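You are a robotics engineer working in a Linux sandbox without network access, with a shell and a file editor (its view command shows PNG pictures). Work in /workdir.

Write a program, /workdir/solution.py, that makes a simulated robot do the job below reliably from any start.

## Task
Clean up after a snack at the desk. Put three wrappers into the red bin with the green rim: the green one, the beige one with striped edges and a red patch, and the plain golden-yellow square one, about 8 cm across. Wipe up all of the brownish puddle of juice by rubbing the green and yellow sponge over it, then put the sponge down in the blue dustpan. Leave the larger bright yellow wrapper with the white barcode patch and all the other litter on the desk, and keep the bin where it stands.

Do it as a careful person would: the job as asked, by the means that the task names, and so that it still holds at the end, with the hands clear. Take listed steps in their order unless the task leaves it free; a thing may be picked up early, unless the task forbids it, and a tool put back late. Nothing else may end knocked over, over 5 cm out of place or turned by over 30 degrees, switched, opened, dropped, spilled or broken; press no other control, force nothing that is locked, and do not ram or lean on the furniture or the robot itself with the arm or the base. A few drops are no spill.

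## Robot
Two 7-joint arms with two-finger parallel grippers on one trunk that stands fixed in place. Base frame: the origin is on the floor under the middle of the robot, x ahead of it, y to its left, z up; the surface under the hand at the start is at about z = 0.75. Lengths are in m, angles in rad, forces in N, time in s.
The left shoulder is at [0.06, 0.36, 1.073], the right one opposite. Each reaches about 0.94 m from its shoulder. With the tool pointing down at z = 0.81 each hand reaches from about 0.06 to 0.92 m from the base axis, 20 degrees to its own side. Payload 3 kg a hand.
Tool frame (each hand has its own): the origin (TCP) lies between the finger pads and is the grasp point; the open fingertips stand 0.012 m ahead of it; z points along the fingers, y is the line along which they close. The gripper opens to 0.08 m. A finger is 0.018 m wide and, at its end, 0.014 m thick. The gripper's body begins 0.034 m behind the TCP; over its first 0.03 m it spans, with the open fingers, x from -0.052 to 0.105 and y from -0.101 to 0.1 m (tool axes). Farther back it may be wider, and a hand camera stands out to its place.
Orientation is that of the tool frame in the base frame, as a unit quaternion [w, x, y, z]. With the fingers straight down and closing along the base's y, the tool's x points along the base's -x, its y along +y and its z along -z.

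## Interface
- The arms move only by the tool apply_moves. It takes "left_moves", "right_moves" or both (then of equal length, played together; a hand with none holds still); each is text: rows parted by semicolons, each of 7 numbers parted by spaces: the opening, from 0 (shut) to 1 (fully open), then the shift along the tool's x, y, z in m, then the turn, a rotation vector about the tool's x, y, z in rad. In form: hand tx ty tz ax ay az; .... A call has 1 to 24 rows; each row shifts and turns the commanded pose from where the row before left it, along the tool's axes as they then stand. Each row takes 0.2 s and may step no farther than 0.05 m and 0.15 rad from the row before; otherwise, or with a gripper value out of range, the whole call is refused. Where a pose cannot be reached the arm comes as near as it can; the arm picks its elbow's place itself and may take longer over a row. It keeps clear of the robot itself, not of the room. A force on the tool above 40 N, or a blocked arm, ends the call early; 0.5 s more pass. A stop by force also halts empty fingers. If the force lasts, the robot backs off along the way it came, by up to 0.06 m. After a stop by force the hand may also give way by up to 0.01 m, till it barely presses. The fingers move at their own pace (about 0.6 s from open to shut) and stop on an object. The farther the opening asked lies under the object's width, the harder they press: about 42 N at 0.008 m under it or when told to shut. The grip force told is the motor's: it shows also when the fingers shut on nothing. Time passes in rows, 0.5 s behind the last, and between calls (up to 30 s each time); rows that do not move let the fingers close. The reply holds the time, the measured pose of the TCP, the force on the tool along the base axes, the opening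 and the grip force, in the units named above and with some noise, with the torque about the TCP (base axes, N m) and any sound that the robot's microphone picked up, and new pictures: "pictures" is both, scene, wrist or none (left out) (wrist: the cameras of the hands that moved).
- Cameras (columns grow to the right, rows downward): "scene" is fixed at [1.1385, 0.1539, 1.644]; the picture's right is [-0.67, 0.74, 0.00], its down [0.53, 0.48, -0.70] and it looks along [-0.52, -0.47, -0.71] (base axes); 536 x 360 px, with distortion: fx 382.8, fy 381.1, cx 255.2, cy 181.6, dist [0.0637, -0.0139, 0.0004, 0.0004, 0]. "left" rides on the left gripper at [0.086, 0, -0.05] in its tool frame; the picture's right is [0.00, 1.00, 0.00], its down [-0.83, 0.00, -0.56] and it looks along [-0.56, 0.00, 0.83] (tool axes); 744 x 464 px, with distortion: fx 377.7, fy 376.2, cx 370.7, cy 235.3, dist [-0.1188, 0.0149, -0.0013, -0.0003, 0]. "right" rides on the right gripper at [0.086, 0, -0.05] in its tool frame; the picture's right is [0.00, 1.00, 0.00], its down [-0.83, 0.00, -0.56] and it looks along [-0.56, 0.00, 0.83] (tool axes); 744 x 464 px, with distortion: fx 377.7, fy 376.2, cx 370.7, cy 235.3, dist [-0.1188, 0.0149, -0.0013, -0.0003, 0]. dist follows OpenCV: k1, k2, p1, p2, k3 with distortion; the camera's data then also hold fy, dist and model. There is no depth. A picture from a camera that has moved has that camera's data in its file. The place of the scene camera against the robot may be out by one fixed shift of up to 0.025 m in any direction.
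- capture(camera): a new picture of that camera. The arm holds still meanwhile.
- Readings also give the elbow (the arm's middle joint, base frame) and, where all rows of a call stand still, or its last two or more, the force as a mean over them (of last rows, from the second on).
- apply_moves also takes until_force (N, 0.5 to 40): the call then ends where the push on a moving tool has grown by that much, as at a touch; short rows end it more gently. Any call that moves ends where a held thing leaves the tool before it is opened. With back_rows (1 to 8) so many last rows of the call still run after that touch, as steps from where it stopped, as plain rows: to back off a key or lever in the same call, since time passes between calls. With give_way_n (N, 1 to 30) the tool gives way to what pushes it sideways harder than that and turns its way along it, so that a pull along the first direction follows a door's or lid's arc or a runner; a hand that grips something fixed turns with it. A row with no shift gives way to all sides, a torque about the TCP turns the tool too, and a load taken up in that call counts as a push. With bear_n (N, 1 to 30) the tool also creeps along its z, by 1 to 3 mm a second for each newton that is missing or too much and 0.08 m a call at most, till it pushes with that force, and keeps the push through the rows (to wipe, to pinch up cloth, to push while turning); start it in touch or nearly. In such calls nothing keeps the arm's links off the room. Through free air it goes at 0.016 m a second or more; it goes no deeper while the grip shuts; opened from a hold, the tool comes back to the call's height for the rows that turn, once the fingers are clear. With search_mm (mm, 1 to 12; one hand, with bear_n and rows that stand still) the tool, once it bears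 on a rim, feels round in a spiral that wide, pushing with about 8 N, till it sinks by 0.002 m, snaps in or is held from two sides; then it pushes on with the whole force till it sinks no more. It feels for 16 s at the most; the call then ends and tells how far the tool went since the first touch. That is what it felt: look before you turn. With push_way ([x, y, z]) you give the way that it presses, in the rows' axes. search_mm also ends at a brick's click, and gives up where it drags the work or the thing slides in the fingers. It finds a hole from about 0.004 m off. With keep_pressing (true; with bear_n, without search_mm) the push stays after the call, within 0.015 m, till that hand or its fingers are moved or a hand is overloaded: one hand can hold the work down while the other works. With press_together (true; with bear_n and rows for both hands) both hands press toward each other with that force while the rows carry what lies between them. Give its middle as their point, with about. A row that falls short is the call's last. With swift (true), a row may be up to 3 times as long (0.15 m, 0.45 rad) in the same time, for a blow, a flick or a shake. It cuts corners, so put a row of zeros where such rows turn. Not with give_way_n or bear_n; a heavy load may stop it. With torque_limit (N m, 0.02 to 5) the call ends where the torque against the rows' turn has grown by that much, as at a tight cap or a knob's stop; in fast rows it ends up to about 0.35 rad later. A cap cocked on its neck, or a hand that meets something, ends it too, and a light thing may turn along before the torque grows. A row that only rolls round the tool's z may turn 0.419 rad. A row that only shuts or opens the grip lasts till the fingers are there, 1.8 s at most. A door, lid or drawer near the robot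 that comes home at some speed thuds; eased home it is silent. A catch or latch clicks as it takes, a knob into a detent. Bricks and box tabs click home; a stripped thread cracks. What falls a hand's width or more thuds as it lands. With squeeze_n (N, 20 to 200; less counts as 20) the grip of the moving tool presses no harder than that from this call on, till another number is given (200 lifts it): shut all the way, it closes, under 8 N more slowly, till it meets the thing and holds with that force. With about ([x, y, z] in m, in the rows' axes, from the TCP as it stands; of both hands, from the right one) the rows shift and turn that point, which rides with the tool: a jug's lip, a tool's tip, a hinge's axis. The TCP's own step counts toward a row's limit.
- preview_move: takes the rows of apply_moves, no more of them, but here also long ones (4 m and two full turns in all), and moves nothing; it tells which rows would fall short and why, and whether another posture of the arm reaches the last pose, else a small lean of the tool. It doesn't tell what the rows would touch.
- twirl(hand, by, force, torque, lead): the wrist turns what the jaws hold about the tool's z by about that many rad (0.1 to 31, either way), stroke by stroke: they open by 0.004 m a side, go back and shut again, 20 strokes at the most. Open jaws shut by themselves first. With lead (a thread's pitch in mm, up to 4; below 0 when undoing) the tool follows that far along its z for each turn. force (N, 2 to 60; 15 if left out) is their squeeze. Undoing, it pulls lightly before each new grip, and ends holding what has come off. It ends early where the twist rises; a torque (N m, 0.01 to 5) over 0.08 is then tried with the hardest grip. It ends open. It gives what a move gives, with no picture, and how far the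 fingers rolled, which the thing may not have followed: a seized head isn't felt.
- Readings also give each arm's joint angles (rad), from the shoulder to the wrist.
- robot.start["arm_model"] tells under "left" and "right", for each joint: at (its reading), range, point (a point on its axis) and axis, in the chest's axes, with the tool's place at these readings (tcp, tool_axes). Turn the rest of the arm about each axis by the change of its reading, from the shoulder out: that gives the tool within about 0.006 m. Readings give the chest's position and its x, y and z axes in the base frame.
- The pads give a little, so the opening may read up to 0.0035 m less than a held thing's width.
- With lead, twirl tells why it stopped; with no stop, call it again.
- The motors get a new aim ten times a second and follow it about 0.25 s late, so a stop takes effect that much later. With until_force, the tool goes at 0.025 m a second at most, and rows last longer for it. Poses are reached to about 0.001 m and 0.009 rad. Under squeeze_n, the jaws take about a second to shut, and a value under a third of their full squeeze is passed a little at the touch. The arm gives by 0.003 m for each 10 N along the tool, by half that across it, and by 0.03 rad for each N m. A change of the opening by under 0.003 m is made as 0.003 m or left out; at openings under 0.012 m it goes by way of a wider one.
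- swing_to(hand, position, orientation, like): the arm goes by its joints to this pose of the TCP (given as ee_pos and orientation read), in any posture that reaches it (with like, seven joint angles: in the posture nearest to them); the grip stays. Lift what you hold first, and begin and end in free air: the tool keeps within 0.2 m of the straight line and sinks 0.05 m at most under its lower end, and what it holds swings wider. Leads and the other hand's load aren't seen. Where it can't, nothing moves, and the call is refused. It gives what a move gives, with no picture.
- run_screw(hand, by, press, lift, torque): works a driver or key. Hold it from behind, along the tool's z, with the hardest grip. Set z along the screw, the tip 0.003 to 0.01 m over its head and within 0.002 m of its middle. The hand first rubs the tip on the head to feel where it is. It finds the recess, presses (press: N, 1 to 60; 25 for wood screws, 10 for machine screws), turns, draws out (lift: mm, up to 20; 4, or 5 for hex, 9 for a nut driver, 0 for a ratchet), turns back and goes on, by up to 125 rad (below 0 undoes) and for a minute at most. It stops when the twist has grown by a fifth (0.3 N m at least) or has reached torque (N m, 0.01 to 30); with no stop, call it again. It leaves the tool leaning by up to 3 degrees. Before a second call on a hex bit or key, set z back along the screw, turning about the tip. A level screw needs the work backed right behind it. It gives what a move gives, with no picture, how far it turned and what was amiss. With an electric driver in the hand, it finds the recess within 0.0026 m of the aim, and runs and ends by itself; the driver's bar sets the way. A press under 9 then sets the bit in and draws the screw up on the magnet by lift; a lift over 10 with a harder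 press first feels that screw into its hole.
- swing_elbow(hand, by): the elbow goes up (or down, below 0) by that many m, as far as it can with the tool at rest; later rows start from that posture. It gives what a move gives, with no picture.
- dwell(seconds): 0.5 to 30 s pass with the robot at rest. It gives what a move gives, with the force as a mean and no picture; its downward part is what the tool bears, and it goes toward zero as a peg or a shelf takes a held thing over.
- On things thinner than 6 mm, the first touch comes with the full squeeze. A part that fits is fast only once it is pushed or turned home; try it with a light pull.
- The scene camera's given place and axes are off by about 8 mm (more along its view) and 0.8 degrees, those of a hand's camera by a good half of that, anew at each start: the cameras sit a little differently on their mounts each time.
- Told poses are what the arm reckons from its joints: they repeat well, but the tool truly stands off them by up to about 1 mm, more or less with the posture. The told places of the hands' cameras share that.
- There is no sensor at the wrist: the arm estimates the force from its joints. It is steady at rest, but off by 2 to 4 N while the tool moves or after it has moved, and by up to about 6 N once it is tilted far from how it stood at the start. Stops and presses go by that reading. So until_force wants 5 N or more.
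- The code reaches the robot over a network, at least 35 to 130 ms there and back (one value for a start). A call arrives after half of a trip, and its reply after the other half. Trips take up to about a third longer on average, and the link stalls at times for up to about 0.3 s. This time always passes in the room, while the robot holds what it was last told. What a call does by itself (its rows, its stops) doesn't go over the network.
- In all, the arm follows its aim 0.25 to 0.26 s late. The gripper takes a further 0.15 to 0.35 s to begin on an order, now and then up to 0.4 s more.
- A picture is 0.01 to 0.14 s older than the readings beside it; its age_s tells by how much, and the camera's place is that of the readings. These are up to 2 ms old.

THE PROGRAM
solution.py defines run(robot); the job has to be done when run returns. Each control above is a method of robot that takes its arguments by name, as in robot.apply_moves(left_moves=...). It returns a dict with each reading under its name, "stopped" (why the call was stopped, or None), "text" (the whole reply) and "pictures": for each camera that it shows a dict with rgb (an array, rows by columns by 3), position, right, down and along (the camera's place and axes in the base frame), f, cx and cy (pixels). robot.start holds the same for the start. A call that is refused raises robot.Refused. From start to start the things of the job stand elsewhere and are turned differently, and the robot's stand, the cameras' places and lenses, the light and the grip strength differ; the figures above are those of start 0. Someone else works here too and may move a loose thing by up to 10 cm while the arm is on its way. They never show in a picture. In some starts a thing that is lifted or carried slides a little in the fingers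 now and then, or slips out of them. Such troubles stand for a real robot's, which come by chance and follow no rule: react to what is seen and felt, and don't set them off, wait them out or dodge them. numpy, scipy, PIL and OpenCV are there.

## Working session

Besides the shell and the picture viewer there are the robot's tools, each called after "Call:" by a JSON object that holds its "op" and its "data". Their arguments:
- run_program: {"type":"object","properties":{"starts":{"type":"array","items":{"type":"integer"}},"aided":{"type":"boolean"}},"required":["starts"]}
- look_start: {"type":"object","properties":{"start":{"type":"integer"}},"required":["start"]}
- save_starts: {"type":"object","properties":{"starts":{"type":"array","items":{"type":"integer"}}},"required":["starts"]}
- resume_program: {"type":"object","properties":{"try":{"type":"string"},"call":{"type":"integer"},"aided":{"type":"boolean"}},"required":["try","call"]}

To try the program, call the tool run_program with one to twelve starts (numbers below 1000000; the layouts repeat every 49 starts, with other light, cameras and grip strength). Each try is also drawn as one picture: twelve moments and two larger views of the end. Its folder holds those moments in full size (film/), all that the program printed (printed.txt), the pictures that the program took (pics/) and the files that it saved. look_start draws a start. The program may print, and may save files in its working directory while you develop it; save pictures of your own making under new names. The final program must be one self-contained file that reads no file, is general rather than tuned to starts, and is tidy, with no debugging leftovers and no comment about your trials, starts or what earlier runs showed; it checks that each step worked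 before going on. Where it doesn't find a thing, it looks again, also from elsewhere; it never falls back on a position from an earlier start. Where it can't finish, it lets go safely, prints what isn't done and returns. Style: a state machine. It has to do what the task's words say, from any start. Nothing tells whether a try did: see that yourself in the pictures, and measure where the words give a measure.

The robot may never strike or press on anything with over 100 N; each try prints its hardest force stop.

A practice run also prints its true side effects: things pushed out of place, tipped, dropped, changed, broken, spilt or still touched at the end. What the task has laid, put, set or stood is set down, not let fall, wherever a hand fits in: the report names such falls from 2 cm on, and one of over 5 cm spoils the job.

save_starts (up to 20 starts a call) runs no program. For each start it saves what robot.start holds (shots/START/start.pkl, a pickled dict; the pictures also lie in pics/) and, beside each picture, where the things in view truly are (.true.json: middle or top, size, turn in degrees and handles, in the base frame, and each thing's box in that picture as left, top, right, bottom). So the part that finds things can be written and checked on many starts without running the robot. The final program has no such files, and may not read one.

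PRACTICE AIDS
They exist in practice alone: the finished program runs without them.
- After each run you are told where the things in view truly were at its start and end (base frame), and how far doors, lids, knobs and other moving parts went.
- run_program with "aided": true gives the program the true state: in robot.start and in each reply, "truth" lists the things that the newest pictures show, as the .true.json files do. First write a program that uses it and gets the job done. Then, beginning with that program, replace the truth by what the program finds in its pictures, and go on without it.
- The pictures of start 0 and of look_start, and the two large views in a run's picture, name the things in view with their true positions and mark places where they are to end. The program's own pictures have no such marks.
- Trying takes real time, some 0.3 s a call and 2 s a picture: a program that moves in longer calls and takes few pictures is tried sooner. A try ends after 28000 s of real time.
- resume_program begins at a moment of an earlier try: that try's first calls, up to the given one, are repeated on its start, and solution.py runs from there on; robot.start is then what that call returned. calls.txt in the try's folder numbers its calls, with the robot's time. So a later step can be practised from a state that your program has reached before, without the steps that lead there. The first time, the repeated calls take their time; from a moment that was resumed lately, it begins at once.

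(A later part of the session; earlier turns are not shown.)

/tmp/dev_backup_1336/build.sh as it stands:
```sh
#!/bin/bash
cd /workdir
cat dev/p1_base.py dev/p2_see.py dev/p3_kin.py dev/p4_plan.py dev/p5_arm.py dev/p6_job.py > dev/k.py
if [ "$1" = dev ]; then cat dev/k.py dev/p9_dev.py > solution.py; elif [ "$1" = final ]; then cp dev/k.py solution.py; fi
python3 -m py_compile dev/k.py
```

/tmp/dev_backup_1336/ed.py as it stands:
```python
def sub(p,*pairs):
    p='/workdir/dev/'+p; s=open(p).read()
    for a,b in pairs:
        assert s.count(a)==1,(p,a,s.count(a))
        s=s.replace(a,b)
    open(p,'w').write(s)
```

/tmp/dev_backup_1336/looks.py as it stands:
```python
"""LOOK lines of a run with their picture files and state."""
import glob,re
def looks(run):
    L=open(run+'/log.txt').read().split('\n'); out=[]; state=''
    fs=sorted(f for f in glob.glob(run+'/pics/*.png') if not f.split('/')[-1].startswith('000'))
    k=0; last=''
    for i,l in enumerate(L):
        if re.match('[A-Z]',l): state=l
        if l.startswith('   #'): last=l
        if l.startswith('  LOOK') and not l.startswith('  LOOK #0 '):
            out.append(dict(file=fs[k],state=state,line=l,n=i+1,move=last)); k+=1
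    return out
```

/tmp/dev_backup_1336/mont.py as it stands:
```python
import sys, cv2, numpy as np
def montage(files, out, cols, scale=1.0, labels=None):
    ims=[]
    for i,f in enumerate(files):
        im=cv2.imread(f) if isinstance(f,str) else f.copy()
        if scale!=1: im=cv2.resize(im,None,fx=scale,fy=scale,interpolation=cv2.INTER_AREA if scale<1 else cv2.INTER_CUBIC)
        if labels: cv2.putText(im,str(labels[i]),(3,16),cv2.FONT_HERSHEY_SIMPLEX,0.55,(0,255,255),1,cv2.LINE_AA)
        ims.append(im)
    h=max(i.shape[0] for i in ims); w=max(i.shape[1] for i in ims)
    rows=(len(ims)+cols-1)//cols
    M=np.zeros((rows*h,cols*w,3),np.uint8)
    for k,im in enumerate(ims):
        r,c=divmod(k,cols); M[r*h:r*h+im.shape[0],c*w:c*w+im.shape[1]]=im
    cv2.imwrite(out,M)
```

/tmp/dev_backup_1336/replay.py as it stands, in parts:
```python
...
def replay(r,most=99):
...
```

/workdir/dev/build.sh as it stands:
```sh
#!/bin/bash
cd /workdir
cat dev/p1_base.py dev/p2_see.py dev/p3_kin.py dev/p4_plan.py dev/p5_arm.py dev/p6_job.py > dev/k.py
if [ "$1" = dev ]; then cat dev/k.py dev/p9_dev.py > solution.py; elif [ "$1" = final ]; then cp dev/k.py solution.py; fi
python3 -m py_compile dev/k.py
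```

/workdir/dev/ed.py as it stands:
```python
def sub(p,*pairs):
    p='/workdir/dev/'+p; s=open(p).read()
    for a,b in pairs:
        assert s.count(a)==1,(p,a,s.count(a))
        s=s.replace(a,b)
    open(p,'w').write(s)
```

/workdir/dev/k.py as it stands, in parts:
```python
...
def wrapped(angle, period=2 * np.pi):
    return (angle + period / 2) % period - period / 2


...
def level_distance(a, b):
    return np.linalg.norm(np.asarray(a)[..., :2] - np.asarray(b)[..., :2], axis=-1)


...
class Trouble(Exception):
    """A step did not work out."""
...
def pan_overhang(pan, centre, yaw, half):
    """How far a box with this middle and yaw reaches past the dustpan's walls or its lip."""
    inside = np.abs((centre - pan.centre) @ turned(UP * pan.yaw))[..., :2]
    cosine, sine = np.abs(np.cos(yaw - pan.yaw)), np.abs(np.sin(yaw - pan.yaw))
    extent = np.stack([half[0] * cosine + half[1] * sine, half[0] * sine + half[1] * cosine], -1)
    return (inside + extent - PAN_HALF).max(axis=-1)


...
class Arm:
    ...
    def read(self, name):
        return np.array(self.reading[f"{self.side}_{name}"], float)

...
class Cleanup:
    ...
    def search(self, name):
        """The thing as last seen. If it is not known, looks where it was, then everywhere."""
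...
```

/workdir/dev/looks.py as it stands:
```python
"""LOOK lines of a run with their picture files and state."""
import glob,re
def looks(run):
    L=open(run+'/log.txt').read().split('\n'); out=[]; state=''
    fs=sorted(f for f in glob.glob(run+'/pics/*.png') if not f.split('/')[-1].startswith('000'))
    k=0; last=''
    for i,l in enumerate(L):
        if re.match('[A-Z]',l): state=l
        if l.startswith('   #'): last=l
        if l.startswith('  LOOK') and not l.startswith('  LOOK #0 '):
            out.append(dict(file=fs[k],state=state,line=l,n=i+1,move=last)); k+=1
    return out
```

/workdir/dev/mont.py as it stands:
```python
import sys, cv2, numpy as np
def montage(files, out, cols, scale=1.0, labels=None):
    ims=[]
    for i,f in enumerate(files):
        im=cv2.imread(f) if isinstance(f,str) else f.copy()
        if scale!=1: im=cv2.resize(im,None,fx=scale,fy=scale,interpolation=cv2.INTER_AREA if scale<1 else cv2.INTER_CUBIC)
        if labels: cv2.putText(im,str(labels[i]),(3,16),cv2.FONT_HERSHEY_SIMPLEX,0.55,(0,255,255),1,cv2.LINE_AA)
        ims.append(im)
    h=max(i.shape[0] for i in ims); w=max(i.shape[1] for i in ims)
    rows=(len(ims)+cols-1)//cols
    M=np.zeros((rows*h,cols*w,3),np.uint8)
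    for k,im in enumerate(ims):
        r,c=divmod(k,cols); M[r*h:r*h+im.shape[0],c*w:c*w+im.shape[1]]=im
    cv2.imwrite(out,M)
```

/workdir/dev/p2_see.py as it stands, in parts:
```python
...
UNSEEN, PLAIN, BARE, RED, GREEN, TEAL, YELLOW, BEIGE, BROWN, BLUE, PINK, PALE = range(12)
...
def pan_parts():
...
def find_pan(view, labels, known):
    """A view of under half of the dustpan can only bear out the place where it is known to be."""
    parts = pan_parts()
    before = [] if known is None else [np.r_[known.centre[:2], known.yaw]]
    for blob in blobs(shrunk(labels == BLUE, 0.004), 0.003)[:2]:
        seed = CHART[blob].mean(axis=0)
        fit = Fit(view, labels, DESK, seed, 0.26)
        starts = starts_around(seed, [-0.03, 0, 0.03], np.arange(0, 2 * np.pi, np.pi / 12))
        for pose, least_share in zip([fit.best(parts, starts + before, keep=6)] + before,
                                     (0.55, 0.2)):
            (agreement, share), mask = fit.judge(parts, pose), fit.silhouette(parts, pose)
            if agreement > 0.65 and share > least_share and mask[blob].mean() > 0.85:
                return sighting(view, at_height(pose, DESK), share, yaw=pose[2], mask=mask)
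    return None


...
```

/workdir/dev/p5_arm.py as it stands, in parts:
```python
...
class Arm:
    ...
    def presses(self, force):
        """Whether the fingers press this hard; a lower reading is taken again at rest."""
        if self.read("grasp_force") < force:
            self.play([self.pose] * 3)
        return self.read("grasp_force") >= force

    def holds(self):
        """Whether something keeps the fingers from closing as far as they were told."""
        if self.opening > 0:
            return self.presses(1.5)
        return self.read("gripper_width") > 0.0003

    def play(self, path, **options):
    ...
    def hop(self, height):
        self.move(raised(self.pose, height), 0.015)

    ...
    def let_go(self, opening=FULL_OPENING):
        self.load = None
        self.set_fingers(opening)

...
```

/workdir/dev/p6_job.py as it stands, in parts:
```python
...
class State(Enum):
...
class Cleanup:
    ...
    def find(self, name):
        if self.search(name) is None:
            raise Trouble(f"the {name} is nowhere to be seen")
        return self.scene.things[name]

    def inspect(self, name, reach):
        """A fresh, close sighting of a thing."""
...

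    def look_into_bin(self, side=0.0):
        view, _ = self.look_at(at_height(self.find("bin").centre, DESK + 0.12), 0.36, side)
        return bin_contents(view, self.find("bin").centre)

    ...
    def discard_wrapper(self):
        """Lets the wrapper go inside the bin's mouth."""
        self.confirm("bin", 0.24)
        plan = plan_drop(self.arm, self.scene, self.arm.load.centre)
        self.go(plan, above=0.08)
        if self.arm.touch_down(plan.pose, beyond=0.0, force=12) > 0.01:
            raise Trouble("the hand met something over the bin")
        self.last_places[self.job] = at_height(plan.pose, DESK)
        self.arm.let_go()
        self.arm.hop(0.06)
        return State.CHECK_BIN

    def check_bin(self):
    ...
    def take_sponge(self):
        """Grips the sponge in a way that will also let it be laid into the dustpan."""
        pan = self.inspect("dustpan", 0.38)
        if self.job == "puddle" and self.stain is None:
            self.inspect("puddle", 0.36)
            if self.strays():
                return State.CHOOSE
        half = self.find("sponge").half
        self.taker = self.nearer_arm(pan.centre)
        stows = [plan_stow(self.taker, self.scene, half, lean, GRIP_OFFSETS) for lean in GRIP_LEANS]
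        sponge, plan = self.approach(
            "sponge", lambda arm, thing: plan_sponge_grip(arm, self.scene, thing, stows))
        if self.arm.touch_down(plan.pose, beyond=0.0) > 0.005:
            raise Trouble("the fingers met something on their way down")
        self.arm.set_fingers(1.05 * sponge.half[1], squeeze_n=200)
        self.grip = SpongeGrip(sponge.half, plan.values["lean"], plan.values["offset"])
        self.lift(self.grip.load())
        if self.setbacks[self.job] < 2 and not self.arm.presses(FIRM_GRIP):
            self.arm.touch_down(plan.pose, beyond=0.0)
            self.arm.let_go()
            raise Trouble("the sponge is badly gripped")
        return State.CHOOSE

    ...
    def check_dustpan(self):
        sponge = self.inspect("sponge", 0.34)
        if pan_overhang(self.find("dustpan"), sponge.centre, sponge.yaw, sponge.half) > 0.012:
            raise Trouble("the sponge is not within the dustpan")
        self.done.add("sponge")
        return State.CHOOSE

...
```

```bash
cd /workdir; awk '/^STOW_SPONGE/{p=1} p' runs/031_start711/log.txt | sed 's/ q \[[^]]*\]//' | grep -v -E 'plan_(look|hover)' | cut -c1-150 | grep -v -E '^   #.*g0 clr 99' | head -70
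```

```text
STOW_SPONGE sponge t241
   #108 t244.3 r n8 [0.512 -0.422 0.937 0.544 -0.184 -0.109] F [-2 1 2] w0.0340 g8 clr 65/99/99  
   #109 t247.1 r n11 [0.847 -0.547 1.001 -0.175 0.145 -0.023] F [-2 -0 0] w0.0340 g8 clr 96/99/99  
  LOOK #110 right eye [0.75 -0.53 1.04] | rail0.893, dustpan[0.864 -0.548] e2 part
  plan_stow r cost 1.5 [0.847 -0.555 0.784 0.152 0.254 0.084] {'x': 0.002, 'y': 0.003, 'tilt': -0.057, 'roll': 0.045, 'offset': 0.013} 0.4s
   #111 t249.7 r n4 [0.831 -0.558 0.896 0.154 0.257 0.084] F [-2 0 -1] w0.0340 g8 clr 75/99/99  
!! INJECT ('drop', 'stow_sponge', 'sponge', 4, 0.4, 0) [0.830 -0.557 0.895]
   #112 t254.7 r n1 [0.830 -0.557 0.895 0.152 0.255 0.082] F [-2 -0 0] w0.0327 g0 clr 75/99/99  stopped in row 1: the held thing left the tool
   #113 t255.9 r n3 [0.830 -0.557 0.895 0.152 0.255 0.082] F [-2 -0 0] w0.0327 g0 clr 75/99/99  
!! TROUBLE stow_sponge Trouble('the sponge slipped out')
RECOVER sponge t256
   #114 t257.6 r n2 [0.830 -0.557 0.895 0.152 0.255 0.082] F [-2 0 0] w0.0800 g0 clr 75/99/99  
   #115 t258.8 r n3 [0.830 -0.557 0.924 0.152 0.255 0.082] F [-3 -3 1] w0.0800 g0 clr 82/99/99  
SURVEY sponge t259
  LOOK #117 right eye [0.57 -0.41 1.33] | rail0.902, bin[0.678 -0.255] e6, tumbler[0.927 -0.085] e2, dustpan[0.863 -0.550] e4
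TAKE_SPONGE sponge t262
  LOOK #119 right eye [0.74 -0.55 1.11] | rail0.902, sponge[0.842 -0.599] e3
   #120 t268.9 r n5 [0.818 -0.512 1.045 1.073 -0.072 -0.532] F [-1 -1 0] w0.0800 g0 clr 83/99/99  
  LOOK #121 right eye [0.78 -0.56 1.13] | rail0.902, sponge[0.842 -0.598] e2
  LOOK #123 right eye [0.69 -0.52 1.10] | rail0.902, dustpan[0.860 -0.549] e4, sponge[0.841 -0.598] e2
  plan_sponge_grip r cost 2.3 [0.849 -0.598 0.806 0.100 0.178 -0.048] {'lean': 0.172, 'offset': -0.008, 'roll': -0.065} 0.4s
   #124 t279.2 r n5 [0.849 -0.599 0.917 0.107 0.175 -0.051] F [-2 -0 1] w0.0800 g0 clr 48/99/99  
  LOOK #125 right eye [0.75 -0.61 0.95] | rail0.902, dustpan[0.794 -0.491] e89 part, sponge[0.842 -0.597] e1
  plan_sponge_grip r cost 113.3 [0.840 -0.597 0.806 -0.025 0.135 0.007] {'lean': 0.135, 'offset': 0.001, 'roll': 0.01} 0.4s
!! TROUBLE take_sponge OutOfReach('no pose is both clear and in reach')
RECOVER sponge t279
   #126 t281.1 r n2 [0.849 -0.598 0.916 0.105 0.175 -0.051] F [-2 0 1] w0.0800 g0 clr 47/99/99  
   #127 t282.3 r n3 [0.849 -0.599 0.946 0.105 0.175 -0.051] F [-2 -1 -2] w0.0800 g0 clr 61/99/99  
SURVEY sponge t282
  LOOK #129 right eye [0.51 -0.12 1.34] | rail0.902, bin[0.679 -0.251] e1, tumbler[0.929 -0.085] e2, dustpan[0.842 -0.550] e21 part
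TAKE_SPONGE sponge t287
  LOOK #131 right eye [0.72 -0.49 1.11] | rail0.902, sponge[0.841 -0.597] e1
  LOOK #133 right eye [0.69 -0.50 1.11] | rail0.902
   #134 t299.0 r n14 [0.804 -0.560 1.034 -1.581 0.146 0.497] F [-1 -1 2] w0.0800 g0 clr 98/99/99  
  LOOK #135 right eye [0.79 -0.50 1.12] | rail0.902, sponge[0.840 -0.595] e2
   #136 t301.6 r n4 [0.792 -0.548 1.020 -1.231 0.036 0.414] F [-1 -2 3] w0.0800 g0 clr 97/99/99  
  LOOK #137 right eye [0.76 -0.49 1.10] | rail0.902, sponge[0.841 -0.596] e0
   #138 t304.3 r n5 [0.811 -0.562 1.024 -1.695 0.168 0.485] F [-2 -1 1] w0.0800 g0 clr 81/99/99  
  LOOK #139 right eye [0.81 -0.51 1.11] | rail0.902, sponge[0.840 -0.596] e1
  LOOK #141 right eye [0.44 -0.10 1.25] | rail0.902, large[0.418 -0.384] e9
  LOOK #143 right eye [0.61 0.05 1.16] | rail0.902, bin[0.681 -0.248] e2 part, tumbler[0.936 -0.087] e9
  LOOK #145 right eye [0.67 -0.45 1.22] | rail0.902
  LOOK #147 right eye [0.51 0.16 1.20] | rail0.902
  LOOK #149 right eye [0.37 -0.46 1.25] | rail0.902, bin[0.675 -0.249] e5 part, large[0.414 -0.389] e7
  LOOK #151 right eye [0.30 0.13 1.25] | rail0.902
!! TROUBLE take_sponge Trouble('the dustpan is nowhere to be seen')
RECOVER sponge t335
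SURVEY sponge t338
  LOOK #155 right eye [0.51 -0.31 1.33] | rail0.902, bin[0.678 -0.255] e6, tumbler[0.927 -0.087] e3, dustpan[0.845 -0.561] e23
TAKE_SPONGE sponge t342
  LOOK #157 right eye [0.68 -0.52 1.11] | rail0.902, dustpan[0.858 -0.549] e5, sponge[0.839 -0.597] e2
  plan_sponge_grip r cost 2.2 [0.849 -0.597 0.806 0.039 0.302 -0.064] {'lean': 0.3, 'offset': -0.007, 'roll': -0.075} 0.4s
   #158 t352.8 r n6 [0.849 -0.596 0.916 0.045 0.301 -0.064] F [-2 1 -0] w0.0800 g0 clr 48/99/99  
  LOOK #159 right eye [0.75 -0.60 0.94] | rail0.902, dustpan[0.858 -0.549] e5 part, sponge[0.839 -0.598] e3
  plan_sponge_grip r cost 2.4 [0.849 -0.598 0.806 0.027 0.298 -0.050] {'lean': 0.296, 'offset': -0.009, 'roll': -0.058} 0.4s
   #160 t355.4 r n5 [0.849 -0.599 0.832 0.022 0.304 -0.051] F [0 -0 1] w0.0800 g0 clr 5/88/89  
   #161 t357.6 r n8 [0.848 -0.598 0.805 0.030 0.296 -0.042] F [-1 -0 0] w0.0800 g0 clr -6/76/81 {'until_force': 5} 
   #162 t359.6 r n2 [0.848 -0.598 0.806 0.030 0.296 -0.042] F [-1 -0 0] w0.0191 g8 clr -6/76/81 {'squeeze_n': 200} 
   #163 t360.6 r n2 [0.848 -0.598 0.831 0.030 0.296 -0.044] F [-2 -1 -0] w0.0191 g8 clr 17/89/90  
STOW_SPONGE sponge t361
   #164 t363.6 r n9 [0.848 -0.598 0.999 0.030 0.296 -0.042] F [-1 -1 0] w0.0191 g7 clr 89/99/99  
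   #165 t364.8 r n3 [0.846 -0.543 1.001 -0.146 0.137 -0.044] F [-1 -1 2] w0.0191 g8 clr 90/99/99  
  LOOK #166 right eye [0.75 -0.53 1.04] | rail0.902, dustpan[0.858 -0.549] e5 part
  plan_stow r cost 1.4 [0.857 -0.550 0.812 -0.074 0.346 -0.030] {'x': 0.011, 'y': 0.002, 'tilt': 0.051, 'roll': -0.004, 'offset': -0.009} 0.4s
   #167 t367.3 r n3 [0.835 -0.548 0.921 -0.075 0.347 -0.025] F [-0 -1 -1] w0.0191 g8 clr 62/99/99  
   #168 t368.9 r n5 [0.856 -0.550 0.838 -0.073 0.339 -0.032] F [-2 -0 0] w0.0191 g8 clr 21/56/54  
   #169 t371.5 r n10 [0.856 -0.550 0.808 -0.073 0.351 -0.031] F [0 0 0] w0.0191 g8 clr 11/39/39 {'until_force': 5} 
   #170 t372.9 r n2 [0.856 -0.550 0.808 -0.073 0.351 -0.031] F [0 0 0] w0.0439 g0 clr 11/39/39  
   #171 t373.9 r n2 [0.856 -0.550 0.836 -0.075 0.351 -0.031] F [-0 -1 0] w0.0439 g0 clr 20/55/53  
CHECK_DUSTPAN sponge t374
```

```bash
cd /workdir; python3 - <<'P'
import glob,re,numpy as np
rows={'green':[],'beige':[],'golden':[]}
for r in sorted(glob.glob('runs/0[123]*/log.txt')):
    if int(r[5:8])<19: continue
    prev=None; state=''
    L=open(r).read().split('\n')
    for i,l in enumerate(L):
        if re.match('[A-Z]',l): state=l; first=True
        if l.startswith('  DEBUG [') and l.count(',')==11:
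            c=np.array(eval(l[8:]))
            if state.startswith('CHECK_BIN') and prev is not None and first:
                nxt=[x for x in L[i+1:] if re.match('[A-Z!]',x)][0]
                rows[state.split()[1]].append((r[5:-8],c-prev,nxt.startswith('!!'))); first=False
                if not nxt.startswith('!!'): prev=c
            elif prev is None: prev=c
g=rows['golden']; g.sort(key=lambda x:x[1][6])
print(len(g))
for n,d,t in g[:26]: print(n,'Y%.1f Br%.1f Be%.1f R%.1f'%(d[6],d[8],d[7],d[3]+d[0]),t)
g=rows['beige']; g.sort(key=lambda x:x[1][[5,7,11]].sum())
for n,d,t in g[:10]: print('beige',n,'sum%.1f R%.1f'%(d[[5,7,11]].sum(),d[3]+d[0]),t)
g=rows['green']; g.sort(key=lambda x:x[1][4])
for n,d,t in g[:10]: print('green',n,'G%.1f R%.1f'%(d[4],d[3]+d[0]),t)
P
for r in runs/025_* runs/031_*; do grep -A1 "INJECT ('drop', 'discard" $r/log.txt | grep '#' | sed 's/.*F \[[^]]*\]//; s/clr.*q \[[^]]*\]//' | tr '\n' '|'; done; echo; cat runs/02[1-3]*/log.txt | awk '/^DISCARD/{p=1} /^CHECK/{p=0} p' | grep -o 'w0.00[0-9]* g[0-9]*' | sort | uniq -c | head -14
```

```text
58
022_start1991 Y-0.1 Br0.2 Be0.3 R-4.9 False
020_start1512 Y0.0 Br4.8 Be-1.4 R-7.7 False
025_start702 Y0.0 Br0.2 Be-0.4 R0.0 True
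031_start709 Y0.0 Br5.5 Be0.0 R-8.3 False
031_start710 Y0.0 Br4.9 Be-4.2 R1.5 False
021_start1975 Y0.1 Br3.1 Be-1.7 R-3.6 False
021_start1976 Y0.1 Br1.1 Be-4.5 R-1.5 False
022_start1991 Y0.1 Br9.6 Be2.2 R-16.3 False
021_start1972 Y0.2 Br6.8 Be-0.5 R-6.6 False
023_start1983 Y0.2 Br5.5 Be-1.7 R-5.4 False
021_start1967 Y0.3 Br3.7 Be-0.9 R-9.1 False
022_start1966 Y0.5 Br1.2 Be-0.4 R2.8 False
022_start1974 Y0.5 Br5.1 Be0.1 R-7.6 False
021_start1968 Y1.0 Br10.4 Be2.4 R-15.5 False
019_start1476 Y1.1 Br0.0 Be-6.3 R12.6 False
025_start702 Y1.5 Br12.1 Be-2.3 R-9.3 False
031_start703 Y1.5 Br10.9 Be-0.4 R-8.5 False
022_start1961 Y1.6 Br6.2 Be-1.8 R-5.0 False
023_start1988 Y1.6 Br7.5 Be4.5 R-1.7 False
031_start711 Y1.9 Br-8.5 Be-0.5 R3.6 False
023_start1990 Y2.1 Br9.4 Be-1.8 R-5.8 False
025_start705 Y2.1 Br5.5 Be1.5 R-12.6 False
025_start701 Y2.2 Br-2.7 Be-1.1 R6.6 False
021_start1965 Y2.2 Br10.5 Be-0.2 R-15.3 False
022_start1971 Y2.2 Br5.2 Be1.4 R-9.0 False
023_start1964 Y2.2 Br7.2 Be-2.3 R-6.0 False
beige 025_start704 sum-1.0 R-0.2 True
beige 025_start704 sum-0.9 R-0.6 True
beige 025_start704 sum-0.7 R-0.3 True
beige 025_start704 sum-0.6 R0.4 True
beige 021_start1965 sum-0.2 R-8.5 False
beige 025_start704 sum-0.1 R1.0 True
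beige 025_start708 sum0.1 R0.8 True
beige 031_start715 sum0.1 R0.2 True
beige 031_start711 sum0.5 R-0.3 True
beige 022_start1974 sum1.4 R-3.3 False
green 025_start703 G0.0 R0.0 True
green 031_start710 G0.0 R0.0 True
green 031_start703 G1.1 R-7.4 False
green 031_start713 G1.9 R-11.0 False
green 023_start1990 G2.2 R-12.0 False
green 025_start701 G2.8 R-12.2 False
green 023_start1989 G3.1 R-11.9 False
green 023_start1983 G3.4 R-11.7 False
green 031_start715 G3.7 R-12.9 False
green 025_start702 G4.2 R-10.7 False
 w0.0000 g16   stopped in row 2: the held thing left the tool| w0.0000 g30   stopped in row 2: the held thing left the tool| w0.0000 g0   | w0.0000 g21   | w0.0000 g22   stopped in row 4: the held thing left the tool| w0.0000 g0   | w0.0000 g28   stopped in row 4: the held thing left the tool| w0.0000 g27   stopped in row 5: the held thing left the tool| w0.0000 g0   | w0.0010 g0   | w0.0000 g0   | w0.0000 g0   stopped in row 4: the held thing left the tool| w0.0000 g0   stopped in row 6: the held thing left the tool| w0.0000 g0   stopped in row 6: the held thing left the tool| w0.0000 g22   | w0.0000 g24   stopped in row 4: the held thing left the tool|
      3 w0.0006 g39
      1 w0.0006 g40
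      3 w0.0011 g20
      1 w0.0011 g21
      2 w0.0012 g19
      6 w0.0012 g20
      1 w0.0012 g21
      3 w0.0012 g24
      1 w0.0012 g25
      9 w0.0013 g19
      3 w0.0013 g20
      5 w0.0013 g21
      3 w0.0014 g16
      5 w0.0014 g17
```

```bash
cd /workdir/dev; python3 - <<'P'
from looks import looks
from mont import montage
import glob,cv2,re
ims=[];labs=[]
for r in sorted(glob.glob('/workdir/runs/031*')+glob.glob('/workdir/runs/023*')):
    for l in looks(r):
        if l['state'].startswith('DISCARD'):
            im=cv2.imread(l['file']); h,w=im.shape[:2]
            ims.append(im[h-330:h,w//2-200:w//2+200]); labs.append(r[-4:]+' '+l['state'].split()[1][:3]+re.search(r' w0.0(\d+) g\d+',l['move'])[0][4:])
print(len(ims))
montage(ims[:66],'/workdir/view/a.png',11,0.42,labs)
P
```

```text
63
```

View /workdir/view/a.png

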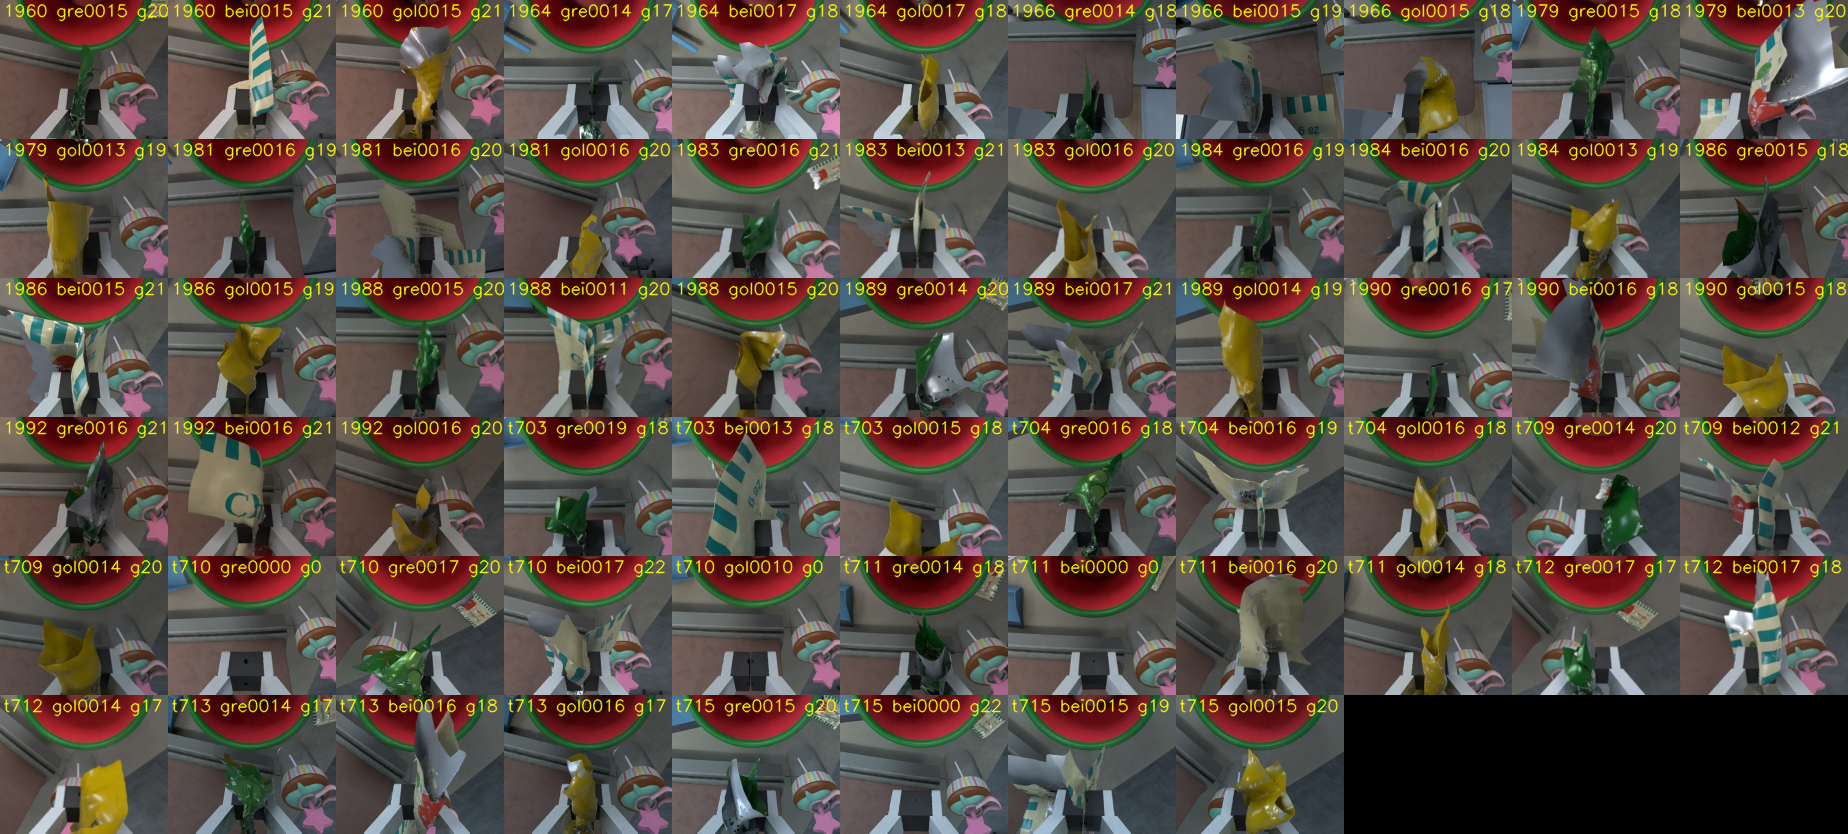

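```bash
cd /workdir/dev; python3 - <<'P'
from ed import sub
sub('p5_arm.py',
('''        if self.opening > 0:
            return self.presses(1.5)
        return self.read("gripper_width") > 0.0003
''','''        return self.read("gripper_width") > 0.0003 and self.presses(1.5)
'''))
sub('p6_job.py',
('''        """Lets the wrapper go inside the bin's mouth."""
''','''        """Lets the wrapper go in the bin's mouth; one not felt there is sought on the desk."""
'''),
('''        self.arm.let_go()
        self.arm.hop(0.06)
        return State.CHECK_BIN
''','''        felt = self.arm.holds()
        self.arm.let_go()
        self.arm.hop(0.06)
        return State.CHECK_BIN if felt else State.PINCH_WRAPPER
'''),
('''    def look_into_bin(self, side=0.0):
''','''    def in_dustpan(self, sponge):
        return pan_overhang(self.find("dustpan"), sponge.centre, sponge.yaw, sponge.half) < 0.012

    def look_into_bin(self, side=0.0):
'''),
('''        half = self.find("sponge").half
''','''        if self.job == "sponge" and self.in_dustpan(self.find("sponge")):
            return State.CHECK_DUSTPAN
        half = self.find("sponge").half
'''),
('''        sponge = self.inspect("sponge", 0.34)
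        if pan_overhang(self.find("dustpan"), sponge.centre, sponge.yaw, sponge.half) > 0.012:
''','''        if not self.in_dustpan(self.inspect("sponge", 0.34)):
'''))
sub('p2_see.py',
('''    """A view of under half of the dustpan can only bear out the place where it is known to be."""
    parts = pan_parts()
''','''    """The dustpan, part of which the sponge may hide.

    A view of under half of it can only bear out the place where it is known to be.
    """
    parts, labels = pan_parts(), np.where(np.isin(labels, (GREEN, YELLOW)), UNSEEN, labels)
'''))
P
./build.sh; awk 'length>100{print FILENAME": "FNR}' p[1-6]*.py; cd /workdir; cat > /tmp/pan.py <<'P'
import sys,glob,re; sys.path.insert(0,'/workdir/dev')
from replay import *
for r in sorted(sum((glob.glob('runs/'+a+'*') for a in sys.argv[1:]),[])):
    o=[]; ref=None
    for l,sc,v,seen in replay(r,70):
        had='dustpan' in l['line']
        if 'dustpan' in seen and ref is None and seen['dustpan'].whole: ref=seen['dustpan']
        n=re.search(r'#\d+',l['line'])[0]
        if 'dustpan' in seen and ref is not None:
            d=1000*level_distance(ref.centre,seen['dustpan'].centre); a=abs(wrapped(ref.yaw-seen['dustpan'].yaw))
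            if not had or d>15 or a>0.15 or 'CHECK_DUST' in l['state']: o.append('%s%s%.0f/%.2f'%(n,':' if had else '+',d,a))
        elif had and 'dustpan' not in seen: o.append(n+'-')
    print(r[5:],*o,flush=True)
P
(python3 /tmp/pan.py 031 > /tmp/b1.txt 2>&1 & python3 /tmp/pan.py 023 > /tmp/b2.txt 2>&1; wait); cat /tmp/b1.txt /tmp/b2.txt | cut -c1-400
```

```text
031_start703 #87+0/0.00
031_start704 #100+4/0.01
031_start709 #118:4/0.01
031_start710 #102+2/0.01
031_start711 #119+4/0.01 #121+2/0.02 #131+5/0.02 #133+5/0.01 #137+6/0.01 #145+6/0.01 #173:7/0.02
031_start712 #109:2/0.00
031_start713 #96+2/0.02 #98+0/0.02 #104+3/0.02 #118+1/0.02 #126+3/0.02
031_start715 #118+1/0.00
023_start1960 #82+2/0.01
023_start1964 #84:9/0.01
023_start1966 #84+1/0.01
023_start1979 #88:5/0.01
023_start1981 #84:5/0.02
023_start1983 #85:5/0.00
023_start1984 #83+7/0.01
023_start1986 #83:3/0.01
023_start1988 #87:1/0.00
023_start1989 #83:1/0.00
023_start1990 #85:4/0.00
023_start1992 #84:3/0.01
```

```bash
cd /workdir/dev; python3 - <<'P'
from ed import sub
sub('p6_job.py',
('''        """Lets the wrapper go in the bin's mouth; one not felt there is sought on the desk."""
''','''        """Lets the wrapper go inside the bin's mouth."""
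'''),
('''        return State.CHECK_BIN if felt else State.PINCH_WRAPPER
''','''        if not felt:
            raise Trouble(f"the {self.job} may have been lost on the way")
        return State.CHECK_BIN
'''))
P
./build.sh dev
```

```text
(no output)
```

Call:
{"op": "run_program", "data": {"starts": [2465,2467,2470,2475,2477,2478,2481,2492,2495,2456,2451,2459]}}

```text
start 2465: the program ran to its end; ended at 201 s after 88 calls; force stops 0; side effects: none; picture: runs/032_start2465/film.png
truly, at the start (base frame, m): toffee wrapper middle [0.331, -0.02, 0.757], turned 50.0 degrees; red bin middle [0.706, -0.274, 0.849], turned 177.0 degrees; pea snack wrapper middle [0.549, -0.027, 0.755], turned 13.0 degrees; cake wrapper middle [0.801, 0.001, 0.754], turned 33.0 degrees; sponge middle [0.518, -0.229, 0.766]; desk dustpan middle [0.803, -0.57, 0.778], turned -30.0 degrees; green bin ring middle [0.706, -0.274, 0.938], turned 177.0 degrees; wafer wrapper middle [0.47, -0.393, 0.756], turned -39.0 degrees
truly, at the end (base frame, m): toffee wrapper middle [0.715, -0.277, 0.778]; red bin middle [0.706, -0.274, 0.849], turned 177.0 degrees; pea snack wrapper middle [0.715, -0.271, 0.757]; cake wrapper middle [0.707, -0.266, 0.763]; sponge middle [0.755, -0.543, 0.769]; desk dustpan middle [0.803, -0.57, 0.778], turned -30.0 degrees; green bin ring middle [0.706, -0.274, 0.938], turned 177.0 degrees
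t=201 calls=88 cpu=27

start 2467: the program ran to its end; ended at 204 s after 87 calls; force stops 1, the hardest at 40 N; side effects: none; picture: runs/032_start2467/film.png
truly, at the start (base frame, m): toffee wrapper middle [0.354, -0.05, 0.757], turned -44.0 degrees; red bin middle [0.73, -0.3, 0.849], turned -90.0 degrees; pea snack wrapper middle [0.539, -0.084, 0.755], turned 6.0 degrees; cake wrapper middle [0.752, -0.06, 0.754], turned -75.0 degrees; sponge middle [0.545, -0.265, 0.766]; desk dustpan middle [0.758, -0.549, 0.778], turned -88.0 degrees; green bin ring middle [0.73, -0.3, 0.938], turned -90.0 degrees
truly, at the end (base frame, m): toffee wrapper middle [0.748, -0.271, 0.776]; red bin middle [0.73, -0.3, 0.849], turned -90.0 degrees; pea snack wrapper middle [0.744, -0.307, 0.758]; cake wrapper middle [0.718, -0.312, 0.764]; sponge middle [0.749, -0.496, 0.769], turned 98.0 degrees; desk dustpan middle [0.758, -0.549, 0.778], turned -88.0 degrees
t=204 calls=87 cpu=26

start 2470: the program ran to its end; ended at 199 s after 87 calls; force stops 0; side effects: none; picture: runs/032_start2470/film.png
truly, at the start (base frame, m): toffee wrapper middle [0.296, -0.034, 0.757], turned -114.0 degrees; red bin middle [0.747, -0.279, 0.849], turned 175.0 degrees; pea snack wrapper middle [0.502, -0.017, 0.755], turned 13.0 degrees; cake wrapper middle [0.832, -0.044, 0.754], turned -121.0 degrees; sponge middle [0.525, -0.227, 0.766]; desk dustpan middle [0.879, -0.613, 0.778], turned -149.0 degrees; green bin ring middle [0.747, -0.279, 0.938], turned 175.0 degrees
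truly, at the end (base frame, m): red bin middle [0.747, -0.279, 0.849], turned 175.0 degrees; pea snack wrapper middle [0.719, -0.26, 0.759]; cake wrapper middle [0.739, -0.279, 0.762]; sponge middle [0.907, -0.573, 0.769], turned -2.0 degrees; desk dustpan middle [0.879, -0.613, 0.778], turned -149.0 degrees
t=199 calls=87 cpu=26

start 2475: the program ran to its end; ended at 205 s after 88 calls; force stops 0; side effects: none; picture: runs/032_start2475/film.png
truly, at the start (base frame, m): toffee wrapper middle [0.258, -0.065, 0.757], turned -123.0 degrees; red bin middle [0.68, -0.25, 0.849], turned -90.0 degrees; pea snack wrapper middle [0.588, -0.074, 0.755], turned 75.0 degrees; cake wrapper middle [0.756, -0.052, 0.754], turned 162.0 degrees; sponge middle [0.507, -0.219, 0.766]; desk dustpan middle [0.813, -0.543, 0.778], turned 176.0 degrees; green bin ring middle [0.68, -0.25, 0.938], turned -90.0 degrees
truly, at the end (base frame, m): toffee wrapper middle [0.699, -0.295, 0.777]; red bin middle [0.68, -0.25, 0.849], turned -90.0 degrees; pea snack wrapper middle [0.677, -0.221, 0.759]; cake wrapper middle [0.692, -0.253, 0.764]; sponge middle [0.853, -0.545, 0.769], turned -175.0 degrees; desk dustpan middle [0.813, -0.543, 0.778], turned 176.0 degrees; green bin ring middle [0.68, -0.25, 0.938], turned -90.0 degrees
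t=205 calls=88 cpu=27

start 2477: the program ran to its end; ended at 196 s after 84 calls; force stops 0; side effects: none; picture: runs/032_start2477/film.png
truly, at the start (base frame, m): toffee wrapper middle [0.329, -0.043, 0.757], turned -180.0 degrees; red bin middle [0.728, -0.273, 0.849], turned 82.0 degrees; pea snack wrapper middle [0.462, -0.008, 0.755], turned -170.0 degrees; cake wrapper middle [0.744, -0.05, 0.754], turned -148.0 degrees; sponge middle [0.46, -0.146, 0.766]; desk dustpan middle [0.824, -0.54, 0.778], turned 167.0 degrees
truly, at the end (base frame, m): toffee wrapper middle [0.726, -0.282, 0.78]; red bin middle [0.728, -0.273, 0.849], turned 82.0 degrees; pea snack wrapper middle [0.743, -0.285, 0.758]; cake wrapper middle [0.726, -0.272, 0.772]; sponge middle [0.859, -0.556, 0.769], turned -13.0 degrees; desk dustpan middle [0.823, -0.539, 0.778], turned 167.0 degrees
t=196 calls=84 cpu=25

start 2478: the program ran to its end; ended at 194 s after 86 calls; force stops 0; side effects: none; picture: runs/032_start2478/film.png
truly, at the start (base frame, m): toffee wrapper middle [0.329, -0.035, 0.757], turned 33.0 degrees; red bin middle [0.785, -0.234, 0.849], turned -86.0 degrees; pea snack wrapper middle [0.517, -0.045, 0.755], turned -138.0 degrees; cake wrapper middle [0.775, -0.002, 0.754], turned 54.0 degrees; sponge middle [0.569, -0.174, 0.766]; desk dustpan middle [0.867, -0.467, 0.778], turned 178.0 degrees; green bin ring middle [0.785, -0.234, 0.938], turned -86.0 degrees
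truly, at the end (base frame, m): toffee wrapper middle [0.783, -0.238, 0.771]; red bin middle [0.785, -0.234, 0.849], turned -86.0 degrees; pea snack wrapper middle [0.804, -0.211, 0.758]; cake wrapper middle [0.791, -0.231, 0.764]; sponge middle [0.914, -0.475, 0.769], turned -169.0 degrees; desk dustpan middle [0.867, -0.467, 0.778], turned 178.0 degrees
t=194 calls=86 cpu=27

start 2481: the program ran to its end; ended at 197 s after 90 calls; force stops 0; side effects: none; picture: runs/032_start2481/film.png
truly, at the start (base frame, m): toffee wrapper middle [0.318, -0.013, 0.757], turned -126.0 degrees; red bin middle [0.68, -0.25, 0.849], turned -90.0 degrees; pea snack wrapper middle [0.561, -0.035, 0.755], turned 29.0 degrees; cake wrapper middle [0.734, 0.01, 0.754], turned -135.0 degrees; sponge middle [0.501, -0.212, 0.766]; desk dustpan middle [0.748, -0.54, 0.778], turned -13.0 degrees; green bin ring middle [0.68, -0.25, 0.938], turned -90.0 degrees
truly, at the end (base frame, m): toffee wrapper middle [0.671, -0.187, 0.772]; red bin middle [0.682, -0.243, 0.849], turned -90.0 degrees; pea snack wrapper middle [0.68, -0.216, 0.759]; cake wrapper middle [0.679, -0.249, 0.765]; sponge middle [0.699, -0.526, 0.769], turned 178.0 degrees; desk dustpan middle [0.748, -0.54, 0.778], turned -13.0 degrees; green bin ring middle [0.682, -0.243, 0.938], turned -90.0 degrees; wafer wrapper middle [0.42, -0.393, 0.756], turned -39.0 degrees
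t=197 calls=90 cpu=26

start 2492: the program ran to its end; ended at 194 s after 85 calls; force stops 0; side effects: none; picture: runs/032_start2492/film.png
truly, at the start (base frame, m): toffee wrapper middle [0.338, -0.03, 0.757], turned 118.0 degrees; red bin middle [0.76, -0.28, 0.849], turned 88.0 degrees; pea snack wrapper middle [0.662, 0.014, 0.755], turned -174.0 degrees; cake wrapper middle [0.811, 0.013, 0.754], turned -45.0 degrees; sponge middle [0.565, -0.143, 0.766]; desk dustpan middle [0.851, -0.532, 0.778], turned -162.0 degrees; green bin ring middle [0.76, -0.28, 0.938], turned 88.0 degrees
truly, at the end (base frame, m): toffee wrapper middle [0.741, -0.271, 0.773]; red bin middle [0.76, -0.28, 0.849], turned 88.0 degrees; pea snack wrapper middle [0.794, -0.295, 0.758]; cake wrapper middle [0.772, -0.27, 0.765]; sponge middle [0.901, -0.52, 0.769], turned 29.0 degrees; desk dustpan middle [0.851, -0.532, 0.778], turned -162.0 degrees
t=194 calls=85 cpu=27

start 2495: the program ran to its end; ended at 194 s after 85 calls; force stops 0; side effects: none; picture: runs/032_start2495/film.png
truly, at the start (base frame, m): toffee wrapper middle [0.405, -0.061, 0.757], turned 19.0 degrees; red bin middle [0.68, -0.25, 0.849], turned -90.0 degrees; pea snack wrapper middle [0.552, -0.064, 0.755], turned 38.0 degrees; cake wrapper middle [0.747, -0.003, 0.754], turned -166.0 degrees; sponge middle [0.501, -0.196, 0.766]; desk dustpan middle [0.719, -0.608, 0.778], turned 178.0 degrees; green bin ring middle [0.68, -0.25, 0.938], turned -90.0 degrees; pink star cap middle [0.928, -0.084, 0.994], turned -90.0 degrees; cupcake lid middle [0.927, -0.084, 0.87], turned -90.0 degrees
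truly, at the end (base frame, m): toffee wrapper middle [0.669, -0.223, 0.771]; red bin middle [0.68, -0.25, 0.849], turned -90.0 degrees; pea snack wrapper middle [0.714, -0.239, 0.758]; cake wrapper middle [0.674, -0.256, 0.762]; sponge middle [0.77, -0.61, 0.769], turned -6.0 degrees; desk dustpan middle [0.719, -0.608, 0.778], turned 178.0 degrees; green bin ring middle [0.68, -0.25, 0.938], turned -90.0 degrees
t=194 calls=85 cpu=25

start 2456: the program ran to its end; ended at 204 s after 87 calls; force stops 0; side effects: none; picture: runs/032_start2456/film.png
truly, at the start (base frame, m): toffee wrapper middle [0.632, 0.319, 0.757], turned -129.0 degrees; red bin middle [0.93, 0.05, 0.849], turned -90.0 degrees; pea snack wrapper middle [0.757, 0.301, 0.755], turned 36.0 degrees; cake wrapper middle [0.916, 0.251, 0.754], turned -158.0 degrees; sponge middle [0.724, 0.124, 0.766]; desk dustpan middle [0.956, -0.268, 0.778], turned -89.0 degrees
truly, at the end (base frame, m): toffee wrapper middle [0.948, 0.051, 0.771]; red bin middle [0.93, 0.05, 0.849], turned -90.0 degrees; pea snack wrapper middle [0.948, 0.021, 0.758]; cake wrapper middle [0.923, 0.049, 0.763]; sponge middle [0.92, -0.22, 0.769], turned 178.0 degrees; desk dustpan middle [0.954, -0.268, 0.778], turned -88.0 degrees
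t=204 calls=87 cpu=24

start 2451: the program ran to its end; ended at 203 s after 87 calls; force stops 0; side effects: none; picture: runs/032_start2451/film.png
truly, at the start (base frame, m): toffee wrapper middle [0.271, -0.08, 0.757], turned 16.0 degrees; red bin middle [0.68, -0.25, 0.849], turned -90.0 degrees; pea snack wrapper middle [0.482, -0.065, 0.755], turned 86.0 degrees; cake wrapper middle [0.659, 0.016, 0.754], turned 88.0 degrees; sponge middle [0.509, -0.197, 0.766]; desk dustpan middle [0.84, -0.544, 0.778], turned -113.0 degrees; green bin ring middle [0.68, -0.25, 0.938], turned -90.0 degrees; wafer wrapper middle [0.42, -0.393, 0.756], turned -39.0 degrees
truly, at the end (base frame, m): red bin middle [0.68, -0.25, 0.849], turned -90.0 degrees; pea snack wrapper middle [0.675, -0.248, 0.759]; cake wrapper middle [0.673, -0.253, 0.764]; sponge middle [0.843, -0.494, 0.769], turned -157.0 degrees; desk dustpan middle [0.84, -0.544, 0.778], turned -113.0 degrees; green bin ring middle [0.68, -0.25, 0.938], turned -90.0 degrees
t=203 calls=87 cpu=26

start 2459: the program ran to its end; ended at 202 s after 89 calls; force stops 0; side effects: none; picture: runs/032_start2459/film.png
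truly, at the start (base frame, m): toffee wrapper middle [0.348, -0.041, 0.757], turned 160.0 degrees; red bin middle [0.78, -0.25, 0.849], turned -90.0 degrees; pea snack wrapper middle [0.461, 0.022, 0.755], turned 69.0 degrees; cake wrapper middle [0.82, -0.023, 0.754], turned 101.0 degrees; sponge middle [0.61, -0.203, 0.766]; desk dustpan middle [0.858, -0.535, 0.778], turned 75.0 degrees
truly, at the end (base frame, m): red bin middle [0.78, -0.25, 0.849], turned -90.0 degrees; pea snack wrapper middle [0.758, -0.242, 0.758]; cake wrapper middle [0.768, -0.244, 0.766]; sponge middle [0.842, -0.59, 0.769], turned 44.0 degrees; desk dustpan middle [0.858, -0.535, 0.778], turned 75.0 degrees
t=202 calls=89 cpu=27
```

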